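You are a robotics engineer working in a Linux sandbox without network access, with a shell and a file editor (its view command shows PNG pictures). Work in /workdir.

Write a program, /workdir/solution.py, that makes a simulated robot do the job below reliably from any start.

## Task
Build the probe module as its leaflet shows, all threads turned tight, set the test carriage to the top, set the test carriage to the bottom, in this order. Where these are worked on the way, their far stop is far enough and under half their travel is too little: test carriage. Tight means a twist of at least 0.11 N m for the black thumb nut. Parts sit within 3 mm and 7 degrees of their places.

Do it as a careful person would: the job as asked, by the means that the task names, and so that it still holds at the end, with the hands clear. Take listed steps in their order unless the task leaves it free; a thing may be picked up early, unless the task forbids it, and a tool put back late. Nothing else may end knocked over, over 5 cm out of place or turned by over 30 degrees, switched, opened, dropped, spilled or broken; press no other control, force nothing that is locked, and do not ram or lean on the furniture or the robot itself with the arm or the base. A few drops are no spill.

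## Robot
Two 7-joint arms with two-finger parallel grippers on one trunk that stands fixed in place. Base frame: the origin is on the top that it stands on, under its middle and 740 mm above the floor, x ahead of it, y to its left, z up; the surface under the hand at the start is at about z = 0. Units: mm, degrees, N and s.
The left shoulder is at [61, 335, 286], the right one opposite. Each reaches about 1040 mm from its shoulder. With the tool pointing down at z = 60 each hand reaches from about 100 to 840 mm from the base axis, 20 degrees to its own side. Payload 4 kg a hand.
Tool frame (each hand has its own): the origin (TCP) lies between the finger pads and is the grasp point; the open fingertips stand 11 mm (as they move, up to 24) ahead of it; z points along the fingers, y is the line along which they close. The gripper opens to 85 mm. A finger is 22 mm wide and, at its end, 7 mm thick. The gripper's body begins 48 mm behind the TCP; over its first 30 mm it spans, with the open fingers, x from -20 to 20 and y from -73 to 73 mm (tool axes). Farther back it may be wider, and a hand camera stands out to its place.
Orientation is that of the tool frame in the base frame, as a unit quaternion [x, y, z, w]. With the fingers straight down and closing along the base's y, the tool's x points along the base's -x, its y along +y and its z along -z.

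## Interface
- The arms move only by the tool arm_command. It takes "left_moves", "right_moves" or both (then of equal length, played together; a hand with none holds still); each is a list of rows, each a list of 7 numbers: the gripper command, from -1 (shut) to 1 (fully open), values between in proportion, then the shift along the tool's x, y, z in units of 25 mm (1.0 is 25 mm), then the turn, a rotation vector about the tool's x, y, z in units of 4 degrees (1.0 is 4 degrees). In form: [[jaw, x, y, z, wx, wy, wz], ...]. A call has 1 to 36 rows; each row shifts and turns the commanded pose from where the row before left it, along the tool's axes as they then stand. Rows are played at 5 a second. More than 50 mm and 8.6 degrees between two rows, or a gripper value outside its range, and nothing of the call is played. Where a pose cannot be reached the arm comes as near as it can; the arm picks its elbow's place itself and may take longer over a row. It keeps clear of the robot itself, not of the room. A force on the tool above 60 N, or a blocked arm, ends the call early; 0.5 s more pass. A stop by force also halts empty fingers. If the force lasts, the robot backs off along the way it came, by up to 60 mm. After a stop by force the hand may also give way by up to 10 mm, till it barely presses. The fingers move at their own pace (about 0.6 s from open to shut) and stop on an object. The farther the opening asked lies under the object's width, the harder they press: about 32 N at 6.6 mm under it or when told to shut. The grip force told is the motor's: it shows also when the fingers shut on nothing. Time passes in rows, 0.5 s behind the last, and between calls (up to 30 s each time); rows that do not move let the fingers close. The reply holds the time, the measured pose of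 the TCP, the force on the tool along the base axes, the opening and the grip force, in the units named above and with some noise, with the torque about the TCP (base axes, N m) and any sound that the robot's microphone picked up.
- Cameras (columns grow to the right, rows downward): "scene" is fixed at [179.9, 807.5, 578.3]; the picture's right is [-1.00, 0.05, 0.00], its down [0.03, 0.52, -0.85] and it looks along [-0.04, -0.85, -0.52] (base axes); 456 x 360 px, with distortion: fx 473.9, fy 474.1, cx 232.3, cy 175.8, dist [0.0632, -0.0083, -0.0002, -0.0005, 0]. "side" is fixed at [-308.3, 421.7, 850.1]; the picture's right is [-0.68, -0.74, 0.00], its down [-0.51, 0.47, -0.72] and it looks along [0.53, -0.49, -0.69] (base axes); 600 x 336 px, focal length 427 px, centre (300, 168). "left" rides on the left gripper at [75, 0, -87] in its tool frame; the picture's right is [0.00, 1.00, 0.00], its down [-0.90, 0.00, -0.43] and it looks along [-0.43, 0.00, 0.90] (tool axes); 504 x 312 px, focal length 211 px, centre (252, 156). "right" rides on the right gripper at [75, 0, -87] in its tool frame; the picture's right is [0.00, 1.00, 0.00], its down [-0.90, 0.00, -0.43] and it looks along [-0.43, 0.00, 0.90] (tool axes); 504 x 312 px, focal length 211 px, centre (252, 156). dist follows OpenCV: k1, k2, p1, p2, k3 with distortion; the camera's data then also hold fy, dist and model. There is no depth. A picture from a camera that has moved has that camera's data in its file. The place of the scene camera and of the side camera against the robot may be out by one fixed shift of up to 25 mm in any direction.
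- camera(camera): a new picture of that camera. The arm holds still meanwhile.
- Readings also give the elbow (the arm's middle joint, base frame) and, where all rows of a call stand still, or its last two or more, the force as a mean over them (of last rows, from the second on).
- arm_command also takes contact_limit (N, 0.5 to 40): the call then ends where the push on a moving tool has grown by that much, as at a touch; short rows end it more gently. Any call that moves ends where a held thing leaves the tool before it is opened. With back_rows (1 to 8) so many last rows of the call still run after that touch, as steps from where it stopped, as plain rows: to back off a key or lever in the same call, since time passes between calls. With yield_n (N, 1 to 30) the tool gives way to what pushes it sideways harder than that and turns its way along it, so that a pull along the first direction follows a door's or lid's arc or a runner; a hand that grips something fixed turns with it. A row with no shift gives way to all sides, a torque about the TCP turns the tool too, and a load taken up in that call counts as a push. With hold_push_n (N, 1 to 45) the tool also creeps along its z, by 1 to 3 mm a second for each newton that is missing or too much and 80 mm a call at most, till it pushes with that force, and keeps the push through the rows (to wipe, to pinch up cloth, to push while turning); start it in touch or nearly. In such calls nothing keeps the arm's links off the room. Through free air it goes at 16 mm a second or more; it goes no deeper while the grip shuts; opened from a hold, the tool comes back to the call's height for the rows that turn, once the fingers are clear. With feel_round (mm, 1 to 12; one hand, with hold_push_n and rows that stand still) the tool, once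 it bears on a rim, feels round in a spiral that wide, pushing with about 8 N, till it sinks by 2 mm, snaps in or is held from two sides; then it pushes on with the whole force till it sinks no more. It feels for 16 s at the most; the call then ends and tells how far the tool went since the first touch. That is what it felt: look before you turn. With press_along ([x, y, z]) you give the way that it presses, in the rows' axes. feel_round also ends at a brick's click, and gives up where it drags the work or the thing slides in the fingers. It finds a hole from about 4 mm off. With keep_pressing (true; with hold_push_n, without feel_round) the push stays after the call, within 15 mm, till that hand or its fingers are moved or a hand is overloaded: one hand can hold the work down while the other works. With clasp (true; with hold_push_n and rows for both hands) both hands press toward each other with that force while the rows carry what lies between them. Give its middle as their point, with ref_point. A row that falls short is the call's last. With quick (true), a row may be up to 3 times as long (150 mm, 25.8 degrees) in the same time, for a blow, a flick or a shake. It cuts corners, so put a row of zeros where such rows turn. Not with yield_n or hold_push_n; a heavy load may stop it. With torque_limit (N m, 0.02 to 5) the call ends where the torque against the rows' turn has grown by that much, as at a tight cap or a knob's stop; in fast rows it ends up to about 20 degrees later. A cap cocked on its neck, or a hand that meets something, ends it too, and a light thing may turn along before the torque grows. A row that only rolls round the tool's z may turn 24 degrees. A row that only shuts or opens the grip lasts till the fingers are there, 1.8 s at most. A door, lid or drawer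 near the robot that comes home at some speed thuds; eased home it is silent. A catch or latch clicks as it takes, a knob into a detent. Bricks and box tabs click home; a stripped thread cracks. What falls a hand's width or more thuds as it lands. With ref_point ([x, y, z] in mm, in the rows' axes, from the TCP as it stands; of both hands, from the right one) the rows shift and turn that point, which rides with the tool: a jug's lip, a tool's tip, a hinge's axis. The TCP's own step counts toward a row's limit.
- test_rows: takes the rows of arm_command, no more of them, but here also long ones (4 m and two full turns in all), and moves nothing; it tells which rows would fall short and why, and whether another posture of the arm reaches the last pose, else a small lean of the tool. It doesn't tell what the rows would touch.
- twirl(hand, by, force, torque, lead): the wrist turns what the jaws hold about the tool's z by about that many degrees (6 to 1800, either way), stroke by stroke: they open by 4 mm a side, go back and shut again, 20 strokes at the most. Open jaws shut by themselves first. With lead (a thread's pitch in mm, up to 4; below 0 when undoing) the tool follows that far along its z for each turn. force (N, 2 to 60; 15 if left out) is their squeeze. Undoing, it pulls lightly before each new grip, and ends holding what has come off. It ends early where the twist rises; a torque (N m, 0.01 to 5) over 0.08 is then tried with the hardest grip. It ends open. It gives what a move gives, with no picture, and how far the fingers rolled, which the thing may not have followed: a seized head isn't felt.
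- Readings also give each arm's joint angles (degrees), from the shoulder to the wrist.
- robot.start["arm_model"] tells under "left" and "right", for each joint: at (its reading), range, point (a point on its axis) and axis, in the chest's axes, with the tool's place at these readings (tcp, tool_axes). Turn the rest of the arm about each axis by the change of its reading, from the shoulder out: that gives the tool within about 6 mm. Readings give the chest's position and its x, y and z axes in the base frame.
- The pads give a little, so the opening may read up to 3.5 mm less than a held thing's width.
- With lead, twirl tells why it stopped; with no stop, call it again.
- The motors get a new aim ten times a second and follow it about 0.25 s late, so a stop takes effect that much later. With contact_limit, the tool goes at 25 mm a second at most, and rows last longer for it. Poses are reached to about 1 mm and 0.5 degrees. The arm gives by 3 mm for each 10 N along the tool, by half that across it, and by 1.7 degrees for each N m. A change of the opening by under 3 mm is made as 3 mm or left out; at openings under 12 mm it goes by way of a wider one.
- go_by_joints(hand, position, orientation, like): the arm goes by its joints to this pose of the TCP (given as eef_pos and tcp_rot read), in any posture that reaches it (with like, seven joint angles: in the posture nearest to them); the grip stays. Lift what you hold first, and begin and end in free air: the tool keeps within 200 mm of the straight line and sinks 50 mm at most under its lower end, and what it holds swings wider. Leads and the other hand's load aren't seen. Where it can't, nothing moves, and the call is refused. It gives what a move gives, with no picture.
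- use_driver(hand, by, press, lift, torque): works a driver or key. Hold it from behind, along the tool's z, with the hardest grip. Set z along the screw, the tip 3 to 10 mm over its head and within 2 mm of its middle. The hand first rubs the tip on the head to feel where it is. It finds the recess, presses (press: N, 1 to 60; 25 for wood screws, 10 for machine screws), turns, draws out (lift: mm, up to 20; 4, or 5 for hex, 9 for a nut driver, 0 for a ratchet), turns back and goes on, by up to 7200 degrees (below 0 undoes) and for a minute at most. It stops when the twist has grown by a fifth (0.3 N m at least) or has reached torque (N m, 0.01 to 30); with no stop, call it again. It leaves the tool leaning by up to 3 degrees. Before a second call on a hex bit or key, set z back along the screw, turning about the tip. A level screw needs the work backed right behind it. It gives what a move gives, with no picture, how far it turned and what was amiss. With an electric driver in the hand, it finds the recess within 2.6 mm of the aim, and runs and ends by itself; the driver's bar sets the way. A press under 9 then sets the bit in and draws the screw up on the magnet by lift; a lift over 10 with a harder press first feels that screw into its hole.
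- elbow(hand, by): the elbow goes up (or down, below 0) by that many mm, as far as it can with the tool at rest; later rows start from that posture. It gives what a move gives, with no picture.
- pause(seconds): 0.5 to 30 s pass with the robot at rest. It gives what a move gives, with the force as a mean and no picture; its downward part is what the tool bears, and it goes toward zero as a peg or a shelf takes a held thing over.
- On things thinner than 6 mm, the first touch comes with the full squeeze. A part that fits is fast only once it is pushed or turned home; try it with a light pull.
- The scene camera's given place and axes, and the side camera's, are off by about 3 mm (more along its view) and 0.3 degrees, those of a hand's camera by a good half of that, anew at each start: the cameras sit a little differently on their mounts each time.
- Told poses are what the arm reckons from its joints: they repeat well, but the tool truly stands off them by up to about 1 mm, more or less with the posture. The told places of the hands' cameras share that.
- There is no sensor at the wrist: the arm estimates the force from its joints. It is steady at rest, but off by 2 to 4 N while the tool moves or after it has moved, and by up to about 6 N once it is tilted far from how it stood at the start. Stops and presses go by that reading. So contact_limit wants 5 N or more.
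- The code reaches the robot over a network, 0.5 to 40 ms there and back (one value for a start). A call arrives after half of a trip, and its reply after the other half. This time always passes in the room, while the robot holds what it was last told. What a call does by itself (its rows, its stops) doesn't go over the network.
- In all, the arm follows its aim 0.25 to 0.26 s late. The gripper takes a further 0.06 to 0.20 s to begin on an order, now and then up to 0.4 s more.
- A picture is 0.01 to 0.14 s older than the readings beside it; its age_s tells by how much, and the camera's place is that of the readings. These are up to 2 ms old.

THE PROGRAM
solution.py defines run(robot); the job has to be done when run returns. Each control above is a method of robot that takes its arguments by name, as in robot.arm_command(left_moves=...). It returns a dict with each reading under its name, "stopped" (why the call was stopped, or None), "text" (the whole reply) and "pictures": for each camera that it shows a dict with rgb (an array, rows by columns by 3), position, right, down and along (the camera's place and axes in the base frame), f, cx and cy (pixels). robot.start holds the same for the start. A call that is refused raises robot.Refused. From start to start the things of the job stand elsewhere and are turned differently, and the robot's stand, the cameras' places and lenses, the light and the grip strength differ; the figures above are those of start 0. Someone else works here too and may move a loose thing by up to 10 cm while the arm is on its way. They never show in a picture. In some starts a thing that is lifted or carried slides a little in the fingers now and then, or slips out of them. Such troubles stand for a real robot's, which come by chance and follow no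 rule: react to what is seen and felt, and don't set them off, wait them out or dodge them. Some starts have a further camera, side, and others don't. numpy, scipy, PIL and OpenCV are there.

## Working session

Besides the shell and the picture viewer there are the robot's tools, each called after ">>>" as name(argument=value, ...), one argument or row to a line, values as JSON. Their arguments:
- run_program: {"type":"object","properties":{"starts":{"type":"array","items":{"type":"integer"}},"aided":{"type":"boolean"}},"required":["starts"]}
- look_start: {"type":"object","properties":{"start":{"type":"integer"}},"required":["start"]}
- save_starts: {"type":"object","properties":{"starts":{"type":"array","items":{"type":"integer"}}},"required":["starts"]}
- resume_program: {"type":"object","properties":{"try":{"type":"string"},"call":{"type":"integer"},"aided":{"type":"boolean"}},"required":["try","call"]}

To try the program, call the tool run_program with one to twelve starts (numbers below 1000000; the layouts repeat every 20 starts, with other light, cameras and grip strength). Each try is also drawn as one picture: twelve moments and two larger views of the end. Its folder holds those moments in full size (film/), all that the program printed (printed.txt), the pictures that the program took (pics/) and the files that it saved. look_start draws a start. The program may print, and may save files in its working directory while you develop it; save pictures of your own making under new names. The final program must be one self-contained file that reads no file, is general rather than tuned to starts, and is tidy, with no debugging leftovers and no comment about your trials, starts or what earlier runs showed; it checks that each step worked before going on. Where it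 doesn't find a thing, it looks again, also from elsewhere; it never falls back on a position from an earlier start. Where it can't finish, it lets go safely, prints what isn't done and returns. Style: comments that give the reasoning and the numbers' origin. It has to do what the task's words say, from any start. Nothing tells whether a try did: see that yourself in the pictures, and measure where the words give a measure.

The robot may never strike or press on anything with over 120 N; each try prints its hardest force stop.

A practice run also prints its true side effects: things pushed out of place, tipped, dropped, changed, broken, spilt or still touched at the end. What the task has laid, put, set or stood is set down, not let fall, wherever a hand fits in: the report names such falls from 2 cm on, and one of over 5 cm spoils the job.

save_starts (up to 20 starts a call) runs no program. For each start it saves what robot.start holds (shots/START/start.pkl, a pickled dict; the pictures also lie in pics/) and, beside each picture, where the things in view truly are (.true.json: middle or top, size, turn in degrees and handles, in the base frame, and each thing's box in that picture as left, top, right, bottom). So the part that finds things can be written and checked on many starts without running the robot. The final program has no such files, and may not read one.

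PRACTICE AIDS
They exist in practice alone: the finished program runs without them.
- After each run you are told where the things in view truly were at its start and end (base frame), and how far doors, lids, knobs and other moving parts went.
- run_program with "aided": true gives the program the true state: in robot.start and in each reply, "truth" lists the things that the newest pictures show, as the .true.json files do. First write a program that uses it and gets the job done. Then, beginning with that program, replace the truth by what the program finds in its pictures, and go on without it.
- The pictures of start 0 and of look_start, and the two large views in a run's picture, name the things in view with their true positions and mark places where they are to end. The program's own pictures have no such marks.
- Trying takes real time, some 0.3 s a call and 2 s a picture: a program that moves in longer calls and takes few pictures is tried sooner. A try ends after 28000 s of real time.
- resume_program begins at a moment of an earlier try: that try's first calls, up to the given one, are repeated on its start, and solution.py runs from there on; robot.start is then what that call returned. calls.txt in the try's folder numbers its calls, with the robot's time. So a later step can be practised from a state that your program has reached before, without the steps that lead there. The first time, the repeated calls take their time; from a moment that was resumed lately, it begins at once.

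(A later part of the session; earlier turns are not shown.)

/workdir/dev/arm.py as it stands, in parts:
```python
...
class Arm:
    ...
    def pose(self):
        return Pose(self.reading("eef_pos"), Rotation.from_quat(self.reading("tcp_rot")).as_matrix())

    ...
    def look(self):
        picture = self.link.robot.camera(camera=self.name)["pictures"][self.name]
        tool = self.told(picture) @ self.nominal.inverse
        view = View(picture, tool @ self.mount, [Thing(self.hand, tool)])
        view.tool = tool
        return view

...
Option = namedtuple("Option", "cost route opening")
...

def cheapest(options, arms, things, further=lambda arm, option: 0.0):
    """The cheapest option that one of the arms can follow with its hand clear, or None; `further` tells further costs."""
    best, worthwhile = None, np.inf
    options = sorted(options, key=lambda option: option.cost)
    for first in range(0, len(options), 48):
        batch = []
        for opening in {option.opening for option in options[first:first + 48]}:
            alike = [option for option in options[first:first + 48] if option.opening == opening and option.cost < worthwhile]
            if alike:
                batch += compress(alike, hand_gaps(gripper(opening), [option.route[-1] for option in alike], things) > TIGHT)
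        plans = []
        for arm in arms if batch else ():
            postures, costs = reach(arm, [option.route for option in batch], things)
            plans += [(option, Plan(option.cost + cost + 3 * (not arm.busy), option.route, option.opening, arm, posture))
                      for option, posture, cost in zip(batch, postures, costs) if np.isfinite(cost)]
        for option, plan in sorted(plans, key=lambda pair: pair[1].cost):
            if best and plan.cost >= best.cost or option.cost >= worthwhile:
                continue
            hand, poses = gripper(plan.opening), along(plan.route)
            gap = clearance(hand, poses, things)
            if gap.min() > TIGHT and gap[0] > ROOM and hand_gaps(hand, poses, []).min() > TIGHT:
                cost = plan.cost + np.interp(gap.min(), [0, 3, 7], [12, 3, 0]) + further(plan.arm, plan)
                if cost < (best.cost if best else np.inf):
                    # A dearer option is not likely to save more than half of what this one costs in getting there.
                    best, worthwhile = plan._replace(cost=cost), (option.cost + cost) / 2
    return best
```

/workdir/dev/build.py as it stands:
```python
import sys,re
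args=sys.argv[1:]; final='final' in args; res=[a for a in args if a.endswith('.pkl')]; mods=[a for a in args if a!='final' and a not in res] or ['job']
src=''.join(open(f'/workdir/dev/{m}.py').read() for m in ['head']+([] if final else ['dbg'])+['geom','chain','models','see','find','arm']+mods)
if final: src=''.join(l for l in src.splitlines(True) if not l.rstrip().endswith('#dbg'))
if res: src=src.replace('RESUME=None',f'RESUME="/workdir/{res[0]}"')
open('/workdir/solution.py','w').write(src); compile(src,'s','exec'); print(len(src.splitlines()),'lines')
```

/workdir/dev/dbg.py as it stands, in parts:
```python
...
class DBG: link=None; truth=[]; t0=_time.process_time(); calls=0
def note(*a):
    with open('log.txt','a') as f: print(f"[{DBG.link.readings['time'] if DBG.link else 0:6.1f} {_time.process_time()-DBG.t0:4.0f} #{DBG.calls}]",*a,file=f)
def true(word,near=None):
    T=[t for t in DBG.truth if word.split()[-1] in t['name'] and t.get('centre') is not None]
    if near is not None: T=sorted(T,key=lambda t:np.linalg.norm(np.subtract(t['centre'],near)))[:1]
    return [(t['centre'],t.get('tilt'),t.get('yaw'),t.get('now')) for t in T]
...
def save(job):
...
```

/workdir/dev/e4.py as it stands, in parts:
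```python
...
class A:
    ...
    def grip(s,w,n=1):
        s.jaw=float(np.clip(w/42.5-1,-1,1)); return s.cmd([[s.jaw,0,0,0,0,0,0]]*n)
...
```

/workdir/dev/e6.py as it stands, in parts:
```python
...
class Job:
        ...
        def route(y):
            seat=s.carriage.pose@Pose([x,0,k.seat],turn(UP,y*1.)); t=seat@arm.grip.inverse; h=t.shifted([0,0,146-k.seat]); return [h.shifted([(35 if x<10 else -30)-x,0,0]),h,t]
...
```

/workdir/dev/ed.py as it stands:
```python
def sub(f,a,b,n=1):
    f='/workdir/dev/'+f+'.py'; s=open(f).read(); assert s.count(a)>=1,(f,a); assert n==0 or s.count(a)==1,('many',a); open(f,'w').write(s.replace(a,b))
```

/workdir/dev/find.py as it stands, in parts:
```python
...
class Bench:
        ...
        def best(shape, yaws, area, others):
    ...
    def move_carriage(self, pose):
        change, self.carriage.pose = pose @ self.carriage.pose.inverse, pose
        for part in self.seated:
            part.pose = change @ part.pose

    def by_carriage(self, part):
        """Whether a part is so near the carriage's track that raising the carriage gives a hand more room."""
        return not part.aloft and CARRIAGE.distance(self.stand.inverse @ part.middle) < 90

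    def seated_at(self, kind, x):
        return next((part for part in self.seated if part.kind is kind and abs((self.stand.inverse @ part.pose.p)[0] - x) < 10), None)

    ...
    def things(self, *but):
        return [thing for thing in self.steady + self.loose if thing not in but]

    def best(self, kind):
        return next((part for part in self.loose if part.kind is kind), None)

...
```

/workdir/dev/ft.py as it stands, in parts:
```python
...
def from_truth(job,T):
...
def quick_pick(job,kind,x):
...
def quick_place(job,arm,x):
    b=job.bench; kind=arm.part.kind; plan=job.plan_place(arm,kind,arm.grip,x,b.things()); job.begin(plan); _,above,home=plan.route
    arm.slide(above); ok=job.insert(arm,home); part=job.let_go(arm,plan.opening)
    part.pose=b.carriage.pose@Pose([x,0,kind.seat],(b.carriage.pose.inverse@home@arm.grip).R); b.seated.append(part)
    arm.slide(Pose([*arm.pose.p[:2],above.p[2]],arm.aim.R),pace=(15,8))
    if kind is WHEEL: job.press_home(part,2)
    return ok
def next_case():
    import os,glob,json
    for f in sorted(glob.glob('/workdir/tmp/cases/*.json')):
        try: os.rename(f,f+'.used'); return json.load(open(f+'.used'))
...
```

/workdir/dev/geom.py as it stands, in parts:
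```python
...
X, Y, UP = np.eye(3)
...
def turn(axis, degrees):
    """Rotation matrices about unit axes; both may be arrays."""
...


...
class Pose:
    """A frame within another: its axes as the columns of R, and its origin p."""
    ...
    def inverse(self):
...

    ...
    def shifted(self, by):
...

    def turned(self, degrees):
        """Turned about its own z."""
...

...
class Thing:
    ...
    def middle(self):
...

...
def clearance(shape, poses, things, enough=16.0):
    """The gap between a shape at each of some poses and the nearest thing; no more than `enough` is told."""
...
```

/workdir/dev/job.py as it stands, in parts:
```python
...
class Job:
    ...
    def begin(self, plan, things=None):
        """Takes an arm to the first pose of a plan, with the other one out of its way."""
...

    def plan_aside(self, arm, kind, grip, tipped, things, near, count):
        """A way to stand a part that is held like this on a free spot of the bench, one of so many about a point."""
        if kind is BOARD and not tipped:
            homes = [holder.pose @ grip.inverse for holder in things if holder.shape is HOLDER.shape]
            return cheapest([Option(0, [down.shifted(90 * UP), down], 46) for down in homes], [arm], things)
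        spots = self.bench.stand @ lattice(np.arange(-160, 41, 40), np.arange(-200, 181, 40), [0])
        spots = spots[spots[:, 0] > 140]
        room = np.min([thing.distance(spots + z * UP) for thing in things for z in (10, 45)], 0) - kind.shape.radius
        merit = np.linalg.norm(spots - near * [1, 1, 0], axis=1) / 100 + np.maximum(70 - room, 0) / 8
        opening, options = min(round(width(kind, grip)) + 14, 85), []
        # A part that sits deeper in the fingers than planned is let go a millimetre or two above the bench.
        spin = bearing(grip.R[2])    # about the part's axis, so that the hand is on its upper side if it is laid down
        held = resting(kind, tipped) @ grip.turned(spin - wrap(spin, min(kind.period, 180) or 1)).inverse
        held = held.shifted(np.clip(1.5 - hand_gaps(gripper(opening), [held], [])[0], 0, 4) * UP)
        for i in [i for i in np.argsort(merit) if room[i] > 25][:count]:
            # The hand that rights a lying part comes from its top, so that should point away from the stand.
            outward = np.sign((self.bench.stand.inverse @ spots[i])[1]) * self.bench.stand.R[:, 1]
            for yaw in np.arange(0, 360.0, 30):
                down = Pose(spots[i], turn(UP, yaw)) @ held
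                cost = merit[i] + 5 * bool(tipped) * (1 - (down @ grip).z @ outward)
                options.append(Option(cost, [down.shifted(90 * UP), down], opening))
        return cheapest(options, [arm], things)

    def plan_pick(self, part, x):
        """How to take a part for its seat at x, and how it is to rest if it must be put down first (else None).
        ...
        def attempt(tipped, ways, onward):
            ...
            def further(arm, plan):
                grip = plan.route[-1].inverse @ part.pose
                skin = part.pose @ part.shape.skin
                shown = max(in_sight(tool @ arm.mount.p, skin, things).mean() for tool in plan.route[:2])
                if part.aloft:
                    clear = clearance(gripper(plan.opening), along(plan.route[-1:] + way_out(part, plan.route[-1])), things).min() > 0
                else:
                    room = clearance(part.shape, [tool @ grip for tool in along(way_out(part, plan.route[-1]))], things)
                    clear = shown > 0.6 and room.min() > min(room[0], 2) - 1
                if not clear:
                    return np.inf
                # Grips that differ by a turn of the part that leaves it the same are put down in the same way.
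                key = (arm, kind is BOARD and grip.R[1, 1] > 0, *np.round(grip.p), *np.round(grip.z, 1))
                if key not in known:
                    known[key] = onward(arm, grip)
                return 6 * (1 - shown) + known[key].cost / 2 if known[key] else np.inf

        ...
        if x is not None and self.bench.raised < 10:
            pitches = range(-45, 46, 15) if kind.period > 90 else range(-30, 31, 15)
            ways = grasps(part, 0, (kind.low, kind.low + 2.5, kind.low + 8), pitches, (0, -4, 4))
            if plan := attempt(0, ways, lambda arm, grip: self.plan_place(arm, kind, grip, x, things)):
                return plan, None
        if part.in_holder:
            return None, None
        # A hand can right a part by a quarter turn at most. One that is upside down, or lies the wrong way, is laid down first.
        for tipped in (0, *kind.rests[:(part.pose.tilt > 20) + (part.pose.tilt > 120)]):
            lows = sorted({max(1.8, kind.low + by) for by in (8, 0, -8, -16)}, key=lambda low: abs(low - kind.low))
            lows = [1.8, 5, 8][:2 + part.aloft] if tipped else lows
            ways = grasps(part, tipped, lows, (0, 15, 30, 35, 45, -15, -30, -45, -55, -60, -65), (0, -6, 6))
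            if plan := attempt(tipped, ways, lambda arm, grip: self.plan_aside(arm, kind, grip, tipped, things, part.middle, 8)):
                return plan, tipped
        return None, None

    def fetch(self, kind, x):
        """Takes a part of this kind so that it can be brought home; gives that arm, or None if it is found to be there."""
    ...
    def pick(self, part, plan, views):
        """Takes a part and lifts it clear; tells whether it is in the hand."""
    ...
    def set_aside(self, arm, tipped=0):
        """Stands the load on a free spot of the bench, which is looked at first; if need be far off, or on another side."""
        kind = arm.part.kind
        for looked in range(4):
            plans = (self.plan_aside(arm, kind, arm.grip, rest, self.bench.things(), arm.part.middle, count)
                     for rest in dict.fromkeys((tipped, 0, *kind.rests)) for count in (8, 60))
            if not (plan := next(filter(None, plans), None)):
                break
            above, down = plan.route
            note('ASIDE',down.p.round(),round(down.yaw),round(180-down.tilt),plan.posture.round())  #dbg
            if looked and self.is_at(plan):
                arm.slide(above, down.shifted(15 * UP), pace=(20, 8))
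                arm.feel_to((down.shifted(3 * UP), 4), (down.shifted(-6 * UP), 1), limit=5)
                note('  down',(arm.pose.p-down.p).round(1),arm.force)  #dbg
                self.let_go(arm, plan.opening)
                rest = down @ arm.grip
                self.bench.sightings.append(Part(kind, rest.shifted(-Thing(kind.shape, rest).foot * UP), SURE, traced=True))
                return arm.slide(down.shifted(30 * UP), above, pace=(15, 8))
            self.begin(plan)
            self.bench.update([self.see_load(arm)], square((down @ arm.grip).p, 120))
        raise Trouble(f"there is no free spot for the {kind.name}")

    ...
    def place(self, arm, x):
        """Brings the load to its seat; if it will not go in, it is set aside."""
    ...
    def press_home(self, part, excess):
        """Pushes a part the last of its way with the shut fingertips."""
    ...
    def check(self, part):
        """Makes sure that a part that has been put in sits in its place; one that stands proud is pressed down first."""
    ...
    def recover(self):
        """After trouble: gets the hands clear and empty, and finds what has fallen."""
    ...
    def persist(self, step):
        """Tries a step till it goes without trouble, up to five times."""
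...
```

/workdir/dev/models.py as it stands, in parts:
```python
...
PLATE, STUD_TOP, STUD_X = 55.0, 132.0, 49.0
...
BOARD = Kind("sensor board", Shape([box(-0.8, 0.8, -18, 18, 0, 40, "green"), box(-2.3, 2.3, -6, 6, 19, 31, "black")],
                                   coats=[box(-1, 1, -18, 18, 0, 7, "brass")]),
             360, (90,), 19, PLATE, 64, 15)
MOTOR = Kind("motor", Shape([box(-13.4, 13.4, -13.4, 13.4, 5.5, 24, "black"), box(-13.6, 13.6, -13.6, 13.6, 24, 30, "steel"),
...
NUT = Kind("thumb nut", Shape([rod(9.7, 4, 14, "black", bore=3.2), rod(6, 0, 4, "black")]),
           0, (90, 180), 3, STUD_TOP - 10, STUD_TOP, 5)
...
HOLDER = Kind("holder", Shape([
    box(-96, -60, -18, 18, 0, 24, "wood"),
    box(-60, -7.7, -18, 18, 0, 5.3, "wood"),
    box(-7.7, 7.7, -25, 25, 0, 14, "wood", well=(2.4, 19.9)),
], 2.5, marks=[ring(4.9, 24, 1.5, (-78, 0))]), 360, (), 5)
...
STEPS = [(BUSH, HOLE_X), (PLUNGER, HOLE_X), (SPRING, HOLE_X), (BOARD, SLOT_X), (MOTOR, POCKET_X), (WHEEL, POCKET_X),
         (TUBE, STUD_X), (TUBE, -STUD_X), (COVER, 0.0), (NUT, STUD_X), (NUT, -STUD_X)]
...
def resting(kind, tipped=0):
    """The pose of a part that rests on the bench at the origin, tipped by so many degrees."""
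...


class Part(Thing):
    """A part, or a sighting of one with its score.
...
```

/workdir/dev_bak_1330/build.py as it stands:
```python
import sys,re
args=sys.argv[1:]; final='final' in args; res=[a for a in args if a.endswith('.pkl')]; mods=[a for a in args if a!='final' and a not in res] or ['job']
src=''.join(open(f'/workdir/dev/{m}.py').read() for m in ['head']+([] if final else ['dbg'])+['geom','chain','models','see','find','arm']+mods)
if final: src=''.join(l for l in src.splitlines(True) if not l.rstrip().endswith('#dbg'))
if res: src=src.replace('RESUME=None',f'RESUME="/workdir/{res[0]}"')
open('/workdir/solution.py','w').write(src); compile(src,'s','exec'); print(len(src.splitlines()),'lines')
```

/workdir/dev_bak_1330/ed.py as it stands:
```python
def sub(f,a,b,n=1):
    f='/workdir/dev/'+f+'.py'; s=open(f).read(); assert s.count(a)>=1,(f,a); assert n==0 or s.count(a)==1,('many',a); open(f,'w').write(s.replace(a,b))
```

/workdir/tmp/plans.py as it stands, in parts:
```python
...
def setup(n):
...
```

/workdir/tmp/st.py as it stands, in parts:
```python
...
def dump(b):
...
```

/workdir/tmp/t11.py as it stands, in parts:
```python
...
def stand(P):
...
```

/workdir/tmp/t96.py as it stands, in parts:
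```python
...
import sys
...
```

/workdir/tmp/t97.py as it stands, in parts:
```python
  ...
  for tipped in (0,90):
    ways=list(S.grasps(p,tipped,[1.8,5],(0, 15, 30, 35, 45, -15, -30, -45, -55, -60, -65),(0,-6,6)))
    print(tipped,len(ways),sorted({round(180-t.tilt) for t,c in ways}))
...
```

View /workdir/tmp/a.png

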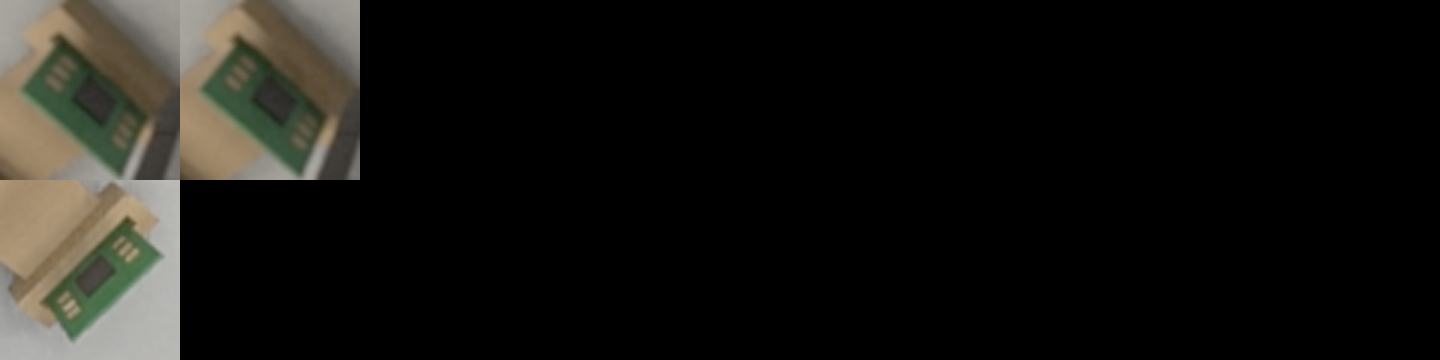

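```bash
cd /workdir; cat > /tmp/e.py <<'E'
from ed import sub
sub('models','''             360, (90,), 19, PLATE, 64, 15)''','''             180, (90,), 19, PLATE, 64, 15)''')
sub('job','''key = (arm, kind is BOARD and grip.R[1, 1] > 0, *np.round(grip.p), *np.round(grip.z, 1))''','''key = (arm, *np.round(grip.p), *np.round(grip.z, 1))''')
sub('job','''homes = [holder.pose @ grip.inverse for holder in things if holder.shape is HOLDER.shape]''','''homes = [holder.pose.turned(yaw) @ grip.inverse for holder in things if holder.shape is HOLDER.shape for yaw in (0, 180)]''')
sub('job','''lows = [1.8, 5, 8][:2 + part.aloft] if tipped else lows''','''lows = [1.8, 5, 8 if part.aloft else -2] if tipped else lows''')
sub('job','''(0, 15, 30, 35, 45, -15, -30, -45, -55, -60, -65)''','''(0, 15, 25, 30, 35, 45, -15, -30, -45, -55, -60, -65)''')
E
cd dev && PYTHONPATH=. python /tmp/e.py; cd ..; python dev/build.py; cd tmp; export OMP_NUM_THREADS=1 OPENBLAS_NUM_THREADS=1
sed -i 's/\[1.8,5\],(0, 15, 30/[1.8,5,-2],(0, 15, 25, 30/' t97.py; (python t97.py WHEELU BUSHU NUTU > o1.txt &  python t96.py BOARD WHEEL > o2.txt; wait); cat o1.txt o2.txt
```

```text
2426 lines
WHEELU 180.0 0.0 False False
0 0 []
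90 720 [25, 30, 35, 45, 55, 60, 65]
 gaps ok 372
  lean 65 gap -24.0 cost 14.0 [-2.   0.  20.7] [-0.9  0.   0.4] (np.float64(6.2), 25)
  lean 65 gap -23.0 cost 14.5 [-3.6  0.  17.3] [-0.9  0.   0.4] (np.float64(6.2), 25)
  lean 60 gap -26.5 cost 13.0 [-3.3  0.  18.2] [-0.9  0.   0.5] (np.float64(6.2), 30)
  lean 55 gap -27.0 cost 12.0 [-3.   0.  18.8] [-0.8  0.   0.6] (np.float64(6.3), 35)
  lean 45 gap -19.5 cost 12.0 [-2.   0.  19.6] [-0.7  0.   0.7] (np.float64(6.3), 45)
  lean 60 gap -31.0 cost 13.0 [ 3.3 -0.  18.2] [ 0.9 -0.   0.5] (np.float64(6.1), 30)
  lean 45 gap -19.5 cost 12.0 [ 2.  -0.  19.6] [ 0.7 -0.   0.7] (np.float64(6.3), 45)
  lean 35 gap -11.9 cost 10.5 [ 0.9 -0.  19.5] [ 0.6 -0.   0.8] (np.float64(7.1), 55)
  lean 30 gap -1.0 cost 9.0 [ 0.5 -0.  19.2] [ 0.5 -0.   0.9] (np.float64(7.7), 60)
  lean 25 gap -1.0 cost 8.0 [ 0.2 -0.  18.7] [ 0.4 -0.   0.9] (np.float64(7.8), 65)
BUSHU 180.0 0.0 False False
0 0 []
90 360 [55, 60, 65]
 gaps ok 141
  lean 65 gap -24.0 cost 15.0 [ 5.6  0.  16.9] [-0.9  0.   0.4] (np.float64(6.2), 25)
  lean 65 gap -23.0 cost 16.0 [ 4.   0.  13.4] [-0.9  0.   0.4] (np.float64(6.2), 25)
  lean 60 gap -26.3 cost 14.5 [ 3.9  0.  13.6] [-0.9  0.   0.5] (np.float64(6.2), 30)
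  lean 55 gap -27.0 cost 13.0 [ 3.8  0.  13.7] [-0.8  0.   0.6] (np.float64(6.3), 35)
  lean 60 gap -30.9 cost 14.5 [-3.9 -0.  13.6] [ 0.9 -0.   0.5] (np.float64(6.1), 30)
NUTU 180.0 0.0 False False
0 0 []
90 288 [55, 60, 65]
 gaps ok 108
  lean 65 gap -23.3 cost 15.5 [-1.  0. 17.] [-0.9  0.   0.4] (np.float64(6.2), 25)
  lean 60 gap -27.0 cost 14.0 [-0.8  0.  17.7] [-0.9  0.   0.5] (np.float64(6.2), 30)
  lean 55 gap -26.9 cost 14.0 [-0.5  0.  18.1] [-0.8  0.   0.6] (np.float64(6.3), 35)
  lean 60 gap -31.5 cost 14.0 [ 0.8 -0.  17.7] [ 0.9 -0.   0.5] (np.float64(6.1), 30)
BOARD (-120, -120) 0:l0/35/24(2s) 45:l90/0/15(1s) 90:l90/0/16(2s) 135:l90/0/15(1s) 180:l90/0/16(1s) 225:l0/30/27(0s) 270:l0/30/26(0s) 315:rNone/60/34(0s)
BOARD (-80, -200) 0:l0/45/24(1s) 45:l0/30/27(1s) 90:l0/30/25(1s) 135:l90/0/15(1s) 180:l0/30/25(1s) 225:l90/0/15(1s) 270:l90/0/16(1s) 315:l0/30/34(1s)
BOARD (-120, 140) 0:lNone/60/36(1s) 45:l0/45/27(1s) 90:r90/0/16(1s) 135:r90/0/15(1s) 180:l0/65/39(1s) 225:r90/0/15(1s) 270:l0/35/23(1s) 315:r90/0/15(1s)
WHEEL (-120, -120) 0:r0/25/17(0s) 45:l90/0/8(1s) 90:r0/25/16(0s) 135:l90/0/8(1s) 180:l90/0/9(1s) 225:l0/25/17(0s) 270:l0/25/16(0s) 315:l0/25/17(0s)
WHEEL (-80, -200) 0:r0/25/17(0s) 45:r0/25/16(0s) 90:r0/25/16(0s) 135:l0/25/18(0s) 180:l0/25/17(0s) 225:l90/0/8(1s) 270:l0/25/18(0s) 315:l0/25/17(0s)
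WHEEL (-120, 140) 0:l0/25/18(0s) 45:r0/25/22(0s) 90:r90/0/9(1s) 135:r90/0/8(1s) 180:r0/25/18(0s) 225:r90/0/8(1s) 270:r0/25/17(0s) 315:r90/0/8(1s)
```

```bash
cd /workdir; cat > /tmp/e.py <<'E'
from ed import sub
sub('job','''    def plan_aside(self, arm, kind, grip, tipped, things, near, count):
        """A way to stand a part that is held like this on a free spot of the bench, one of so many about a point."""''',
'''    def plan_aside(self, arm, kind, grip, tipped, things, near, count, further=None):
        """A way to rest a part that is held like this on a free spot of the bench, one of so many about a point."""''')
sub('job','''            # The hand that rights a lying part comes from its top, so that should point away from the stand.
            outward = np.sign((self.bench.stand.inverse @ spots[i])[1]) * self.bench.stand.R[:, 1]
            for yaw in np.arange(0, 360.0, 30):
                down = Pose(spots[i], turn(UP, yaw)) @ held
                cost = merit[i] + 5 * bool(tipped) * (1 - (down @ grip).z @ outward)
                options.append(Option(cost, [down.shifted(90 * UP), down], opening))
        return cheapest(options, [arm], things)''','''            for yaw in np.arange(0, 360.0, 30):
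                down = Pose(spots[i], turn(UP, yaw)) @ held
                options.append(Option(merit[i], [down.shifted(90 * UP), down], opening))
        return cheapest(options, [arm], things, further if tipped else None)''')
sub('job','''        for tipped in (0, *kind.rests[:(part.pose.tilt > 20) + (part.pose.tilt > 120)]):''','''        for tipped in (0, *kind.rests[:1], 180)[:1 + (part.pose.tilt > 20) + (part.pose.tilt > 120)]:''')
sub('job','''        kind = arm.part.kind
        for looked in range(4):
            plans = (self.plan_aside(arm, kind, arm.grip, rest, self.bench.things(), arm.part.middle, count)
''','''        kind = arm.part.kind

        def dead_end(_, plan):
            """Unless the part is stood upright, a hand must be able to turn it on from where it is left."""
            part = Part(kind, plan.route[-1] @ arm.grip, traced=True)
            onward, rest = self.plan_pick(part, next(x for its, x in STEPS if its is kind))
            return 0 if onward and (rest or 0) < part.pose.tilt - 45 else 30

        for looked in range(4):
            plans = (self.plan_aside(arm, kind, arm.grip, rest, self.bench.things(), arm.part.middle, count, dead_end)
''')
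sub('arm','''def cheapest(options, arms, things, further=lambda arm, option: 0.0):''','''def cheapest(options, arms, things, further=None):''')
sub('arm''','''+ further(plan.arm, plan)''','''+ (further(plan.arm, plan) if further else 0)''')
E
cd dev && PYTHONPATH=. python /tmp/e.py; cd ..; python dev/build.py; cd tmp; export OMP_NUM_THREADS=1 OPENBLAS_NUM_THREADS=1
cat > t98.py <<'E'
# whole chains of regrasps, kinematically: from random rests to the seat
import sys
ARGS=sys.argv[1:]; sys.argv=sys.argv[:1]
from plans import *
rnd=np.random.default_rng(int(ARGS[0]))
for name in ARGS[1:]:
  K=getattr(S,name.rstrip('U')); i,x=[(i,x) for i,(k,x) in enumerate(S.STEPS) if k is K][0]
  for rep in range(6):
    n=int(rnd.integers(20)); F,job,b=setup(n)
    for kind,xx in S.STEPS[:i+1]:
        part=b.best(kind)
        if not part: continue
        b.sightings.remove(part)
        if kind is not K: part.pose=b.stand@S.Pose([xx,0,kind.seat]); b.seated.append(part)
    while 1:
        at=rnd.uniform([-150,-220],[60,220]); yaw=rnd.uniform(0,360)
        p=S.Part(K,b.stand@S.Pose([*at,0],S.turn(S.UP,yaw))@S.resting(K,180 if name[-1]=='U' else K.rests[0]),.5,True)
        if S.clearance(K.shape,[p.pose],b.things())[0]>1 and p.middle[0]>120: break
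    b.sightings.append(p); out=[]; t=time.process_time()
    for k in range(5):
        plan,tipped=job.plan_pick(p,x)
        if not plan and b.by_carriage(p):
            b.move_carriage(b.stand.shifted(65*S.UP)); plan,tipped=job.plan_pick(p,x); b.move_carriage(b.stand); out.append('raised')
        if not plan: out.append('NONE'); break
        out.append(f"{plan.arm.name[0]}{tipped}/{180-plan.route[-1].tilt:.0f}/{plan.cost:.0f}")
        if tipped is None: break
        arm=plan.arm; b.sightings.remove(p); arm.part=p; arm.grip=plan.route[-1].inverse@p.pose
        job.begin=lambda plan:None; job.is_at=lambda plan:True; job.see_load=lambda arm:None; b.update=lambda *a:None
        arm.slide=arm.feel_to=lambda *a,**k:None; job.let_go=lambda arm,o:setattr(arm,'part',None)
        try: job.set_aside(arm,tipped)
        except S.Trouble as e: out.append(str(e)); break
        p=b.sightings[-1]
    print(name,n,at.round(),round(yaw),*out,'%.0fs'%(time.process_time()-t),flush=True)
E
(timeout 550 python t98.py 1 WHEELU BUSHU NUTU MOTOR > o1.txt 2>&1 & timeout 550 python t98.py 2 BOARD BOARD WHEEL PLUNGER TUBE SPRING > o2.txt 2>&1; wait); cat o1.txt o2.txt
```

```text
2430 lines
WHEELU 9 [-85. -34.] 298 l180/0/17 r90/30/19 r0/25/21 rNone/0/7 20s
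WHEELU 10 [-64.  22.] 10 r90/30/19 l0/25/19 rNone/0/7 6s
WHEELU 17 [-37. -75.] 284 l90/25/18 l0/25/16 rNone/0/7 6s
WHEELU 15 [-86. -20.] 48 l90/25/17 r0/25/22 rNone/0/7 4s
WHEELU 7 [-107. -105.] 270 l90/25/18 r0/25/20 rNone/0/7 10s
WHEELU 8 [-91.  -7.] 353 l90/25/18 r0/25/18 rNone/0/8 6s
BUSHU 14 [ 2. 18.] 100 raised l90/55/22 r0/30/19 rNone/0/10 17s
BUSHU 19 [-116.  207.] 186 l90/55/22 r0/25/19 rNone/0/11 12s
BUSHU 5 [-19. 122.] 221 l90/55/22 r0/25/16 lNone/0/11 8s
BUSHU 2 [ -54. -193.] 231 l180/0/13 l90/55/22 r0/25/19 rNone/0/11 14s
BUSHU 15 [ -25. -106.] 302 l90/55/34 r0/30/19 rNone/0/11 7s
BUSHU 17 [-43.   5.] 271 raised l90/55/23 r0/35/20 lNone/0/10 15s
lying 1 {'name': 'red probe plunger', 'centre': [418.0, 224.0, 8.0], 'size': [18.0, 18.0, 56.0], 'yaw': 24.0, 'tilt': 86, 'foot_top_z': [-6.0, 23.0], 'box': [338, 65, 365, 83]}
NUTU 1 [22. 81.] 283 l90/55/23 l0/65/24 rNone/0/7 4s
NUTU 2 [-110.  133.] 69 l90/55/23 r0/25/22 rNone/0/7 5s
NUTU 9 [ 30. 159.] 316 l90/60/23 r0/25/19 lNone/0/6 6s
lying 1 {'name': 'red probe plunger', 'centre': [418.0, 224.0, 8.0], 'size': [18.0, 18.0, 56.0], 'yaw': 24.0, 'tilt': 86, 'foot_top_z': [-6.0, 23.0], 'box': [338, 65, 365, 83]}
NUTU 1 [-51. -99.] 3 r90/55/23 r0/25/17 lNone/0/7 6s
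NUTU 16 [-105.   61.] 290 l90/55/22 l0/65/24 rNone/0/7 4s
NUTU 12 [  52. -154.] 174 l90/55/27 r0/25/17 lNone/0/7 5s
MOTOR 6 [-61.  39.] 9 raised NONE 5s
MOTOR 17 [ -9. 184.] 298 r90/0/8 l0/25/15 lNone/0/7 3s
MOTOR 9 [ -11. -112.] 277 l90/15/13 l0/25/19 rNone/0/7 5s
MOTOR 17 [-83.  84.] 64 lNone/60/31 0s
MOTOR 11 [-149. -105.] 152 l90/0/17 r0/25/18 lNone/0/7 4s
MOTOR 7 [-128.   59.] 137 r90/0/7 lNone/60/36 2s
BOARD 16 [-87. 138.] 33 lNone/45/26 0s
BOARD 5 [-24. 101.] 68 lNone/60/29 0s
BOARD 17 [-92.  69.] 202 r90/15/22 rNone/45/27 3s
lying 1 {'name': 'red probe plunger', 'centre': [418.0, 224.0, 8.0], 'size': [18.0, 18.0, 56.0], 'yaw': 24.0, 'tilt': 86, 'foot_top_z': [-6.0, 23.0], 'box': [338, 65, 365, 83]}
BOARD 1 [-118.  -30.] 241 l90/0/15 lNone/45/32 6s
BOARD 18 [-17. 206.] 246 rNone/45/27 1s
BOARD 8 [-43. 172.] 279 r0/25/35 rNone/0/8 2s
BOARD 19 [ 44. -13.] 250 raised l0/45/27 rNone/0/9 2s
BOARD 6 [-127. -174.] 73 l90/0/17 r0/65/40 lNone/0/11 107s
BOARD 8 [ 31. -27.] 321 raised l90/45/36 rNone/45/24 5s
BOARD 17 [-21. 145.] 179 r90/0/15 rNone/45/27 3s
lying 1 {'name': 'red probe plunger', 'centre': [418.0, 224.0, 8.0], 'size': [18.0, 18.0, 56.0], 'yaw': 24.0, 'tilt': 86, 'foot_top_z': [-6.0, 23.0], 'box': [338, 65, 365, 83]}
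BOARD 1 [-79.  10.] 78 lNone/60/32 0s
BOARD 13 [-129. -203.] 253 l90/0/16 rNone/60/37 3s
WHEEL 11 [ 39. 147.] 139 r0/25/25 lNone/0/8 1s
WHEEL 9 [54. 41.] 276 l90/30/17 l0/25/23 lNone/0/7 6s
WHEEL 15 [-109. -144.] 65 l90/0/8 r0/25/19 lNone/0/7 4s
WHEEL 8 [  25. -176.] 162 l90/0/8 l0/25/21 rNone/0/7 6s
WHEEL 10 [-20.   2.] 337 raised l90/55/28 l0/25/21 rNone/0/7 11s
WHEEL 9 [ 8. 33.] 222 raised l90/55/20 r0/25/21 rNone/0/7 14s
PLUNGER 3 [ 45. 125.] 5 l0/19/16 lNone/0/8 3s
PLUNGER 10 [ -88. -216.] 298 l0/19/17 rNone/0/9 2s
PLUNGER 10 [-138.  212.] 161 r84/15/10 r0/19/15 rNone/0/9 7s
PLUNGER 2 [ -83. -198.] 140 l0/19/19 rNone/0/9 3s
PLUNGER 19 [ -40. -217.] 53 r0/19/16 lNone/0/9 3s
PLUNGER 7 [-106.  -26.] 109 r0/19/21 lNone/0/9 3s
TUBE 5 [-90. 180.] 346 lNone/60/22 0s
TUBE 12 [-138. -128.] 203 l0/25/15 lNone/0/8 3s
TUBE 19 [-137. -139.] 164 l90/0/7 l0/25/17 lNone/0/8 7s
TUBE 15 [  17. -197.] 352 r0/25/15 lNone/0/8 4s
TUBE 16 [-69. -23.] 290 r90/20/21 l0/25/14 rNone/0/8 14s
TUBE 12 [23. 21.] 285 raised r0/55/29 rNone/0/8 7s
SPRING 9 [55. 46.] 348 raised NONE 1s
SPRING 8 [-141.  168.] 201 r0/25/19 rNone/0/7 2s
SPRING 2 [-110.   21.] 104 raised NONE 1s
SPRING 14 [  -9. -130.] 93 r90/0/8 l0/25/16 lNone/0/7 7s
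SPRING 3 [  22. -168.] 348 r0/25/27 lNone/0/7 3s
SPRING 9 [-51.  39.] 226 raised l0/45/36 rNone/0/7 3s
```

```bash
cd /workdir; cat dev/e14.py tmp/cases.py tmp/lg.sh; cat dev/build.py
```

```text
MAX_TROUBLES=8
def run(robot):
    import os; INJ.rnd=rnd=np.random.default_rng(int.from_bytes(os.urandom(4),'little')); case=next_case(); note('CASE',case)
    job=INJ.job=Job(robot); b=job.bench; from_truth(job,robot.start['truth'])
    try:
        for i,(kind,x) in enumerate(STEPS[:case['first']+len(case['drops'])]):
            if i<case['first']:
                try:
                    if arm:=quick_pick(job,kind,x): quick_place(job,arm,x); job.checked.append(b.seated[-1]); continue
                except Dropped as e: job.fallen.append(e.part); job.recover()
            else: INJ.where=case['drops'][i-case['first']]; INJ.v=rnd.normal(0,.3,2).tolist()
            for _ in range(5):
                if any(s in job.to_build for s in STEPS[:i+1]): save(job); job.persist(job.build_on)
            if i>=case['first']: note('DONE',kind.name,(kind,x) not in job.to_build)
    except Trouble as e: note('FAILED',e)
import sys,json,os,shutil
shutil.rmtree('/workdir/tmp/cases',ignore_errors=True); os.makedirs('/workdir/tmp/cases')
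W=dict(l='lift',t='travel',b='beside',d='descent',n=None)
for i,a in enumerate(sys.argv[1:]):
    k,w=a.split(':'); json.dump(dict(first=int(k),drops=[W[c] for c in w]),open(f'/workdir/tmp/cases/{i:02d}.json','w'))
#!/bin/bash
# lg.sh run start [from] [to] : compact log
grep -v "     seen" /workdir/runs/$(printf %03d $1)_start$2/log.txt | sed -e 's/stopped in row \([0-9]*\) ([a-z]* hand): the force on the tool changed.*/TOUCH \1/' -e 's/; the commanded pose.*//' -e 's/, None)/)/g' -e 's/array(\(\[[^]]*\]\))/\1/g' -e 's/\.0\([],]\)/\1/g' -e 's/  */ /g' -e 's/\[ /[/g' -e 's/^\[\([0-9]*\)\.[0-9] [0-9]* /\1/' | cut -c1-${W:-200}
import sys,re
args=sys.argv[1:]; final='final' in args; res=[a for a in args if a.endswith('.pkl')]; mods=[a for a in args if a!='final' and a not in res] or ['job']
src=''.join(open(f'/workdir/dev/{m}.py').read() for m in ['head']+([] if final else ['dbg'])+['geom','chain','models','see','find','arm']+mods)
if final: src=''.join(l for l in src.splitlines(True) if not l.rstrip().endswith('#dbg'))
if res: src=src.replace('RESUME=None',f'RESUME="/workdir/{res[0]}"')
open('/workdir/solution.py','w').write(src); compile(src,'s','exec'); print(len(src.splitlines()),'lines')
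```

```bash
cd /workdir; cat > dev/e16.py <<'E'

MAX_TROUBLES=99; MAX_STEP=230
def flip(job,kind,T):
    global grasps
    g,pa=grasps,job.plan_aside; part=job.bench.best(kind)
    grasps=lambda part,tipped,lows,pitches,asides: g(part,T,[1.8,5,-2] if T<180 else [1.8,4,-2],pitches,asides) if not tipped else iter(())
    job.plan_aside=lambda arm,kind,grip,tipped,things,near,count,further=None: pa(arm,kind,grip,T,things,near,count) if kind is not BOARD or T else None
    holder=Part.in_holder; Part.in_holder=property(lambda s:False if not INJ.picking else holder.fget(s)); INJ.picking=False
    try:
        plan,_=job.plan_pick(part,None); INJ.picking=True
        if not plan: note('NOFLIP',kind.name); return
        note('FLIP',kind.name,T,round(180-plan.route[-1].tilt))
        job.begin(plan)
        if job.pick(part,plan,[plan.arm.look()]): job.set_aside(plan.arm,T)
    finally: grasps=g; del job.plan_aside; Part.in_holder=holder
def run(robot):
    case=next_case(); note('CASE',case); job=INJ.job=Job(robot); b=job.bench; from_truth(job,robot.start['truth'])
    for i,mode in case['steps']:
        kind,x=STEPS[i]; save(job); job.tries.clear()
        def step():
            if arm:=job.fetch(kind,x): job.place(arm,x)
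            part=b.seated_at(kind,x)
            if kind.push>15: job.press_home(part,2)
            if kind is not NUT: job.check(part)
        try:
            try:
                if mode=='q':
                    if arm:=quick_pick(job,kind,x): quick_place(job,arm,x); job.checked.append(b.seated[-1]); continue
                else:
                    flip(job,kind,kind.rests[0])
                    if mode=='u': flip(job,kind,180)
                    job.fallen.append(b.best(kind)); job.tries.clear(); job.recover()
            except Dropped as e: job.fallen.append(e.part); job.recover()
            job.persist(step)
            note('DONE',kind.name,true(kind.name,b.seated[-1].middle))
        except (Trouble,SystemExit) as e:
            note('FAILED',kind.name,e); DBG.step=DBG.calls; job.fallen.clear()
            try: job.recover()
            except Trouble as e: note('FAILED again',e); return
        if DBG.calls>case.get('calls',520): return
E
cat > tmp/cases3.py <<'E'
import sys,json,os,shutil
shutil.rmtree('/workdir/tmp/cases',ignore_errors=True); os.makedirs('/workdir/tmp/cases')
for i,a in enumerate(sys.argv[1:]):
    json.dump(dict(steps=[(int(s[:-1]),s[-1]) for s in a.split(',')]),open(f'/workdir/tmp/cases/{i:02d}.json','w'))
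E
python tmp/cases3.py 0u,1f,2f,3f 4q,5u,9u,6f; python dev/build.py job ft e16
```

```text
2537 lines
```

>>> run_program(
  starts=[28,36],
  aided=true,
)

```text
start 28: the program ran to its end; ended at 1051 s after 508 calls; force stops 0; side effects: none; picture: runs/039_start28/film.png
truly, at the start (base frame, mm): brass guide bush middle [172.0, 154.0, 10.0], turned 176.0 degrees; red probe plunger middle [516.0, 96.0, 28.0], turned -96.0 degrees; blue coil spring middle [305.0, 46.0, 17.0], turned 162.0 degrees; green sensor board middle [382.0, 120.0, 20.0], turned -83.0 degrees; small square motor middle [239.0, 22.0, 21.0], turned -49.0 degrees; spacer tube middle [324.0, -173.0, 29.0], turned 9.0 degrees; spacer tube middle [156.0, -38.0, 29.0], turned -38.0 degrees; white module cover middle [322.0, -298.0, 30.0], turned -119.0 degrees; yellow encoder wheel middle [454.0, 173.0, 6.0], turned 62.0 degrees; black thumb nut middle [255.0, -149.0, 7.0], turned -159.0 degrees; black thumb nut middle [442.0, -98.0, 7.0], turned -169.0 degrees; test carriage middle [415.0, 3.0, 63.0], slid to 0.0 (shut 0.0, open 150.0); wooden parts holder middle [339.0, 115.0, 12.0], turned -83.0 degrees; purple motor driver middle [405.0, 305.0, 13.0], turned -90.0 degrees; yellow fuse module middle [335.0, 305.0, 14.0], turned -90.0 degrees; purple motor driver middle [405.0, 370.0, 13.0], turned -90.0 degrees
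truly, at the end (base frame, mm): brass guide bush middle [321.0, 5.0, 55.0], turned -66.0 degrees; red probe plunger middle [321.0, 4.0, 59.0], turned 48.0 degrees; blue coil spring middle [352.0, -105.0, 6.0], turned 61.0 degrees; green sensor board middle [379.0, 119.0, 20.0], turned -84.0 degrees; small square motor middle [239.0, 22.0, 21.0], turned -49.0 degrees; spacer tube middle [324.0, -173.0, 29.0], turned 9.0 degrees; spacer tube middle [156.0, -38.0, 29.0], turned -38.0 degrees; white module cover middle [322.0, -298.0, 30.0], turned -119.0 degrees; yellow encoder wheel middle [454.0, 173.0, 6.0], turned 62.0 degrees; black thumb nut middle [255.0, -149.0, 7.0], turned -159.0 degrees; black thumb nut middle [442.0, -98.0, 7.0], turned -169.0 degrees; test carriage middle [415.0, 3.0, 63.0], slid to 0.0 (shut 0.0, open 150.0); wooden parts holder middle [337.0, 115.0, 12.0], turned -84.0 degrees; purple motor driver middle [405.0, 305.0, 13.0], turned -90.0 degrees; yellow fuse module middle [335.0, 305.0, 14.0], turned -90.0 degrees; white safety link middle [265.0, 305.0, 14.0], turned -90.0 degrees
truly, parts that move: test carriage slides from 0 (shut) to 150 (open) mm: 0 at the start, 0 to 0 on the way, 0 at the end

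start 36: the program ran to its end; ended at 1156 s after 568 calls; force stops 0; side effects: none; picture: runs/039_start36/film.png
truly, at the start (base frame, mm): brass guide bush middle [101.0, 217.0, 10.0], turned 14.0 degrees; red probe plunger middle [230.0, 52.0, 28.0], turned 85.0 degrees; blue coil spring middle [437.0, 293.0, 17.0], turned -54.0 degrees; green sensor board middle [443.0, 235.0, 20.0], turned -75.0 degrees; small square motor middle [195.0, -310.0, 21.0], turned -48.0 degrees; spacer tube middle [333.0, -313.0, 29.0], turned -169.0 degrees; spacer tube middle [388.0, -30.0, 29.0], turned -103.0 degrees; white module cover middle [239.0, -90.0, 30.0], turned 65.0 degrees; yellow encoder wheel middle [232.0, -180.0, 6.0], turned 78.0 degrees; black thumb nut middle [326.0, -184.0, 7.0], turned 54.0 degrees; black thumb nut middle [317.0, -9.0, 7.0], turned 14.0 degrees; test carriage middle [415.0, 53.0, 63.0], slid to 0.0 (shut 0.0, open 150.0); probe module leaflet middle [603.0, -211.0, 133.0], turned -97.0 degrees; wooden parts holder middle [401.0, 223.0, 12.0], turned -75.0 degrees; yellow fuse module middle [335.0, 355.0, 14.0], turned -90.0 degrees; purple motor driver middle [405.0, 355.0, 13.0], turned -90.0 degrees
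truly, at the end (base frame, mm): brass guide bush middle [101.0, 217.0, 10.0], turned 14.0 degrees; red probe plunger middle [230.0, 52.0, 28.0], turned 85.0 degrees; blue coil spring middle [437.0, 293.0, 17.0], turned -54.0 degrees; green sensor board middle [443.0, 235.0, 20.0], turned -75.0 degrees; small square motor middle [366.0, 56.0, 76.0], turned 90.0 degrees; spacer tube middle [333.0, -313.0, 29.0], turned -169.0 degrees; spacer tube middle [385.0, -145.0, 29.0], turned 138.0 degrees; white module cover middle [239.0, -90.0, 30.0], turned 65.0 degrees; yellow encoder wheel middle [366.0, 56.0, 94.0], turned -46.0 degrees; black thumb nut middle [394.0, 55.0, 128.0], turned -179.0 degrees; black thumb nut middle [317.0, -9.0, 7.0], turned 14.0 degrees; test carriage middle [415.0, 53.0, 63.0], slid to -0.0 (shut 0.0, open 150.0); probe module leaflet middle [603.0, -211.0, 133.0], turned -97.0 degrees; wooden parts holder middle [401.0, 223.0, 12.0], turned -75.0 degrees
truly, parts that move: test carriage slides from 0 (shut) to 150 (open) mm: 0 at the start, 0 to 0 on the way, -0 at the end
```

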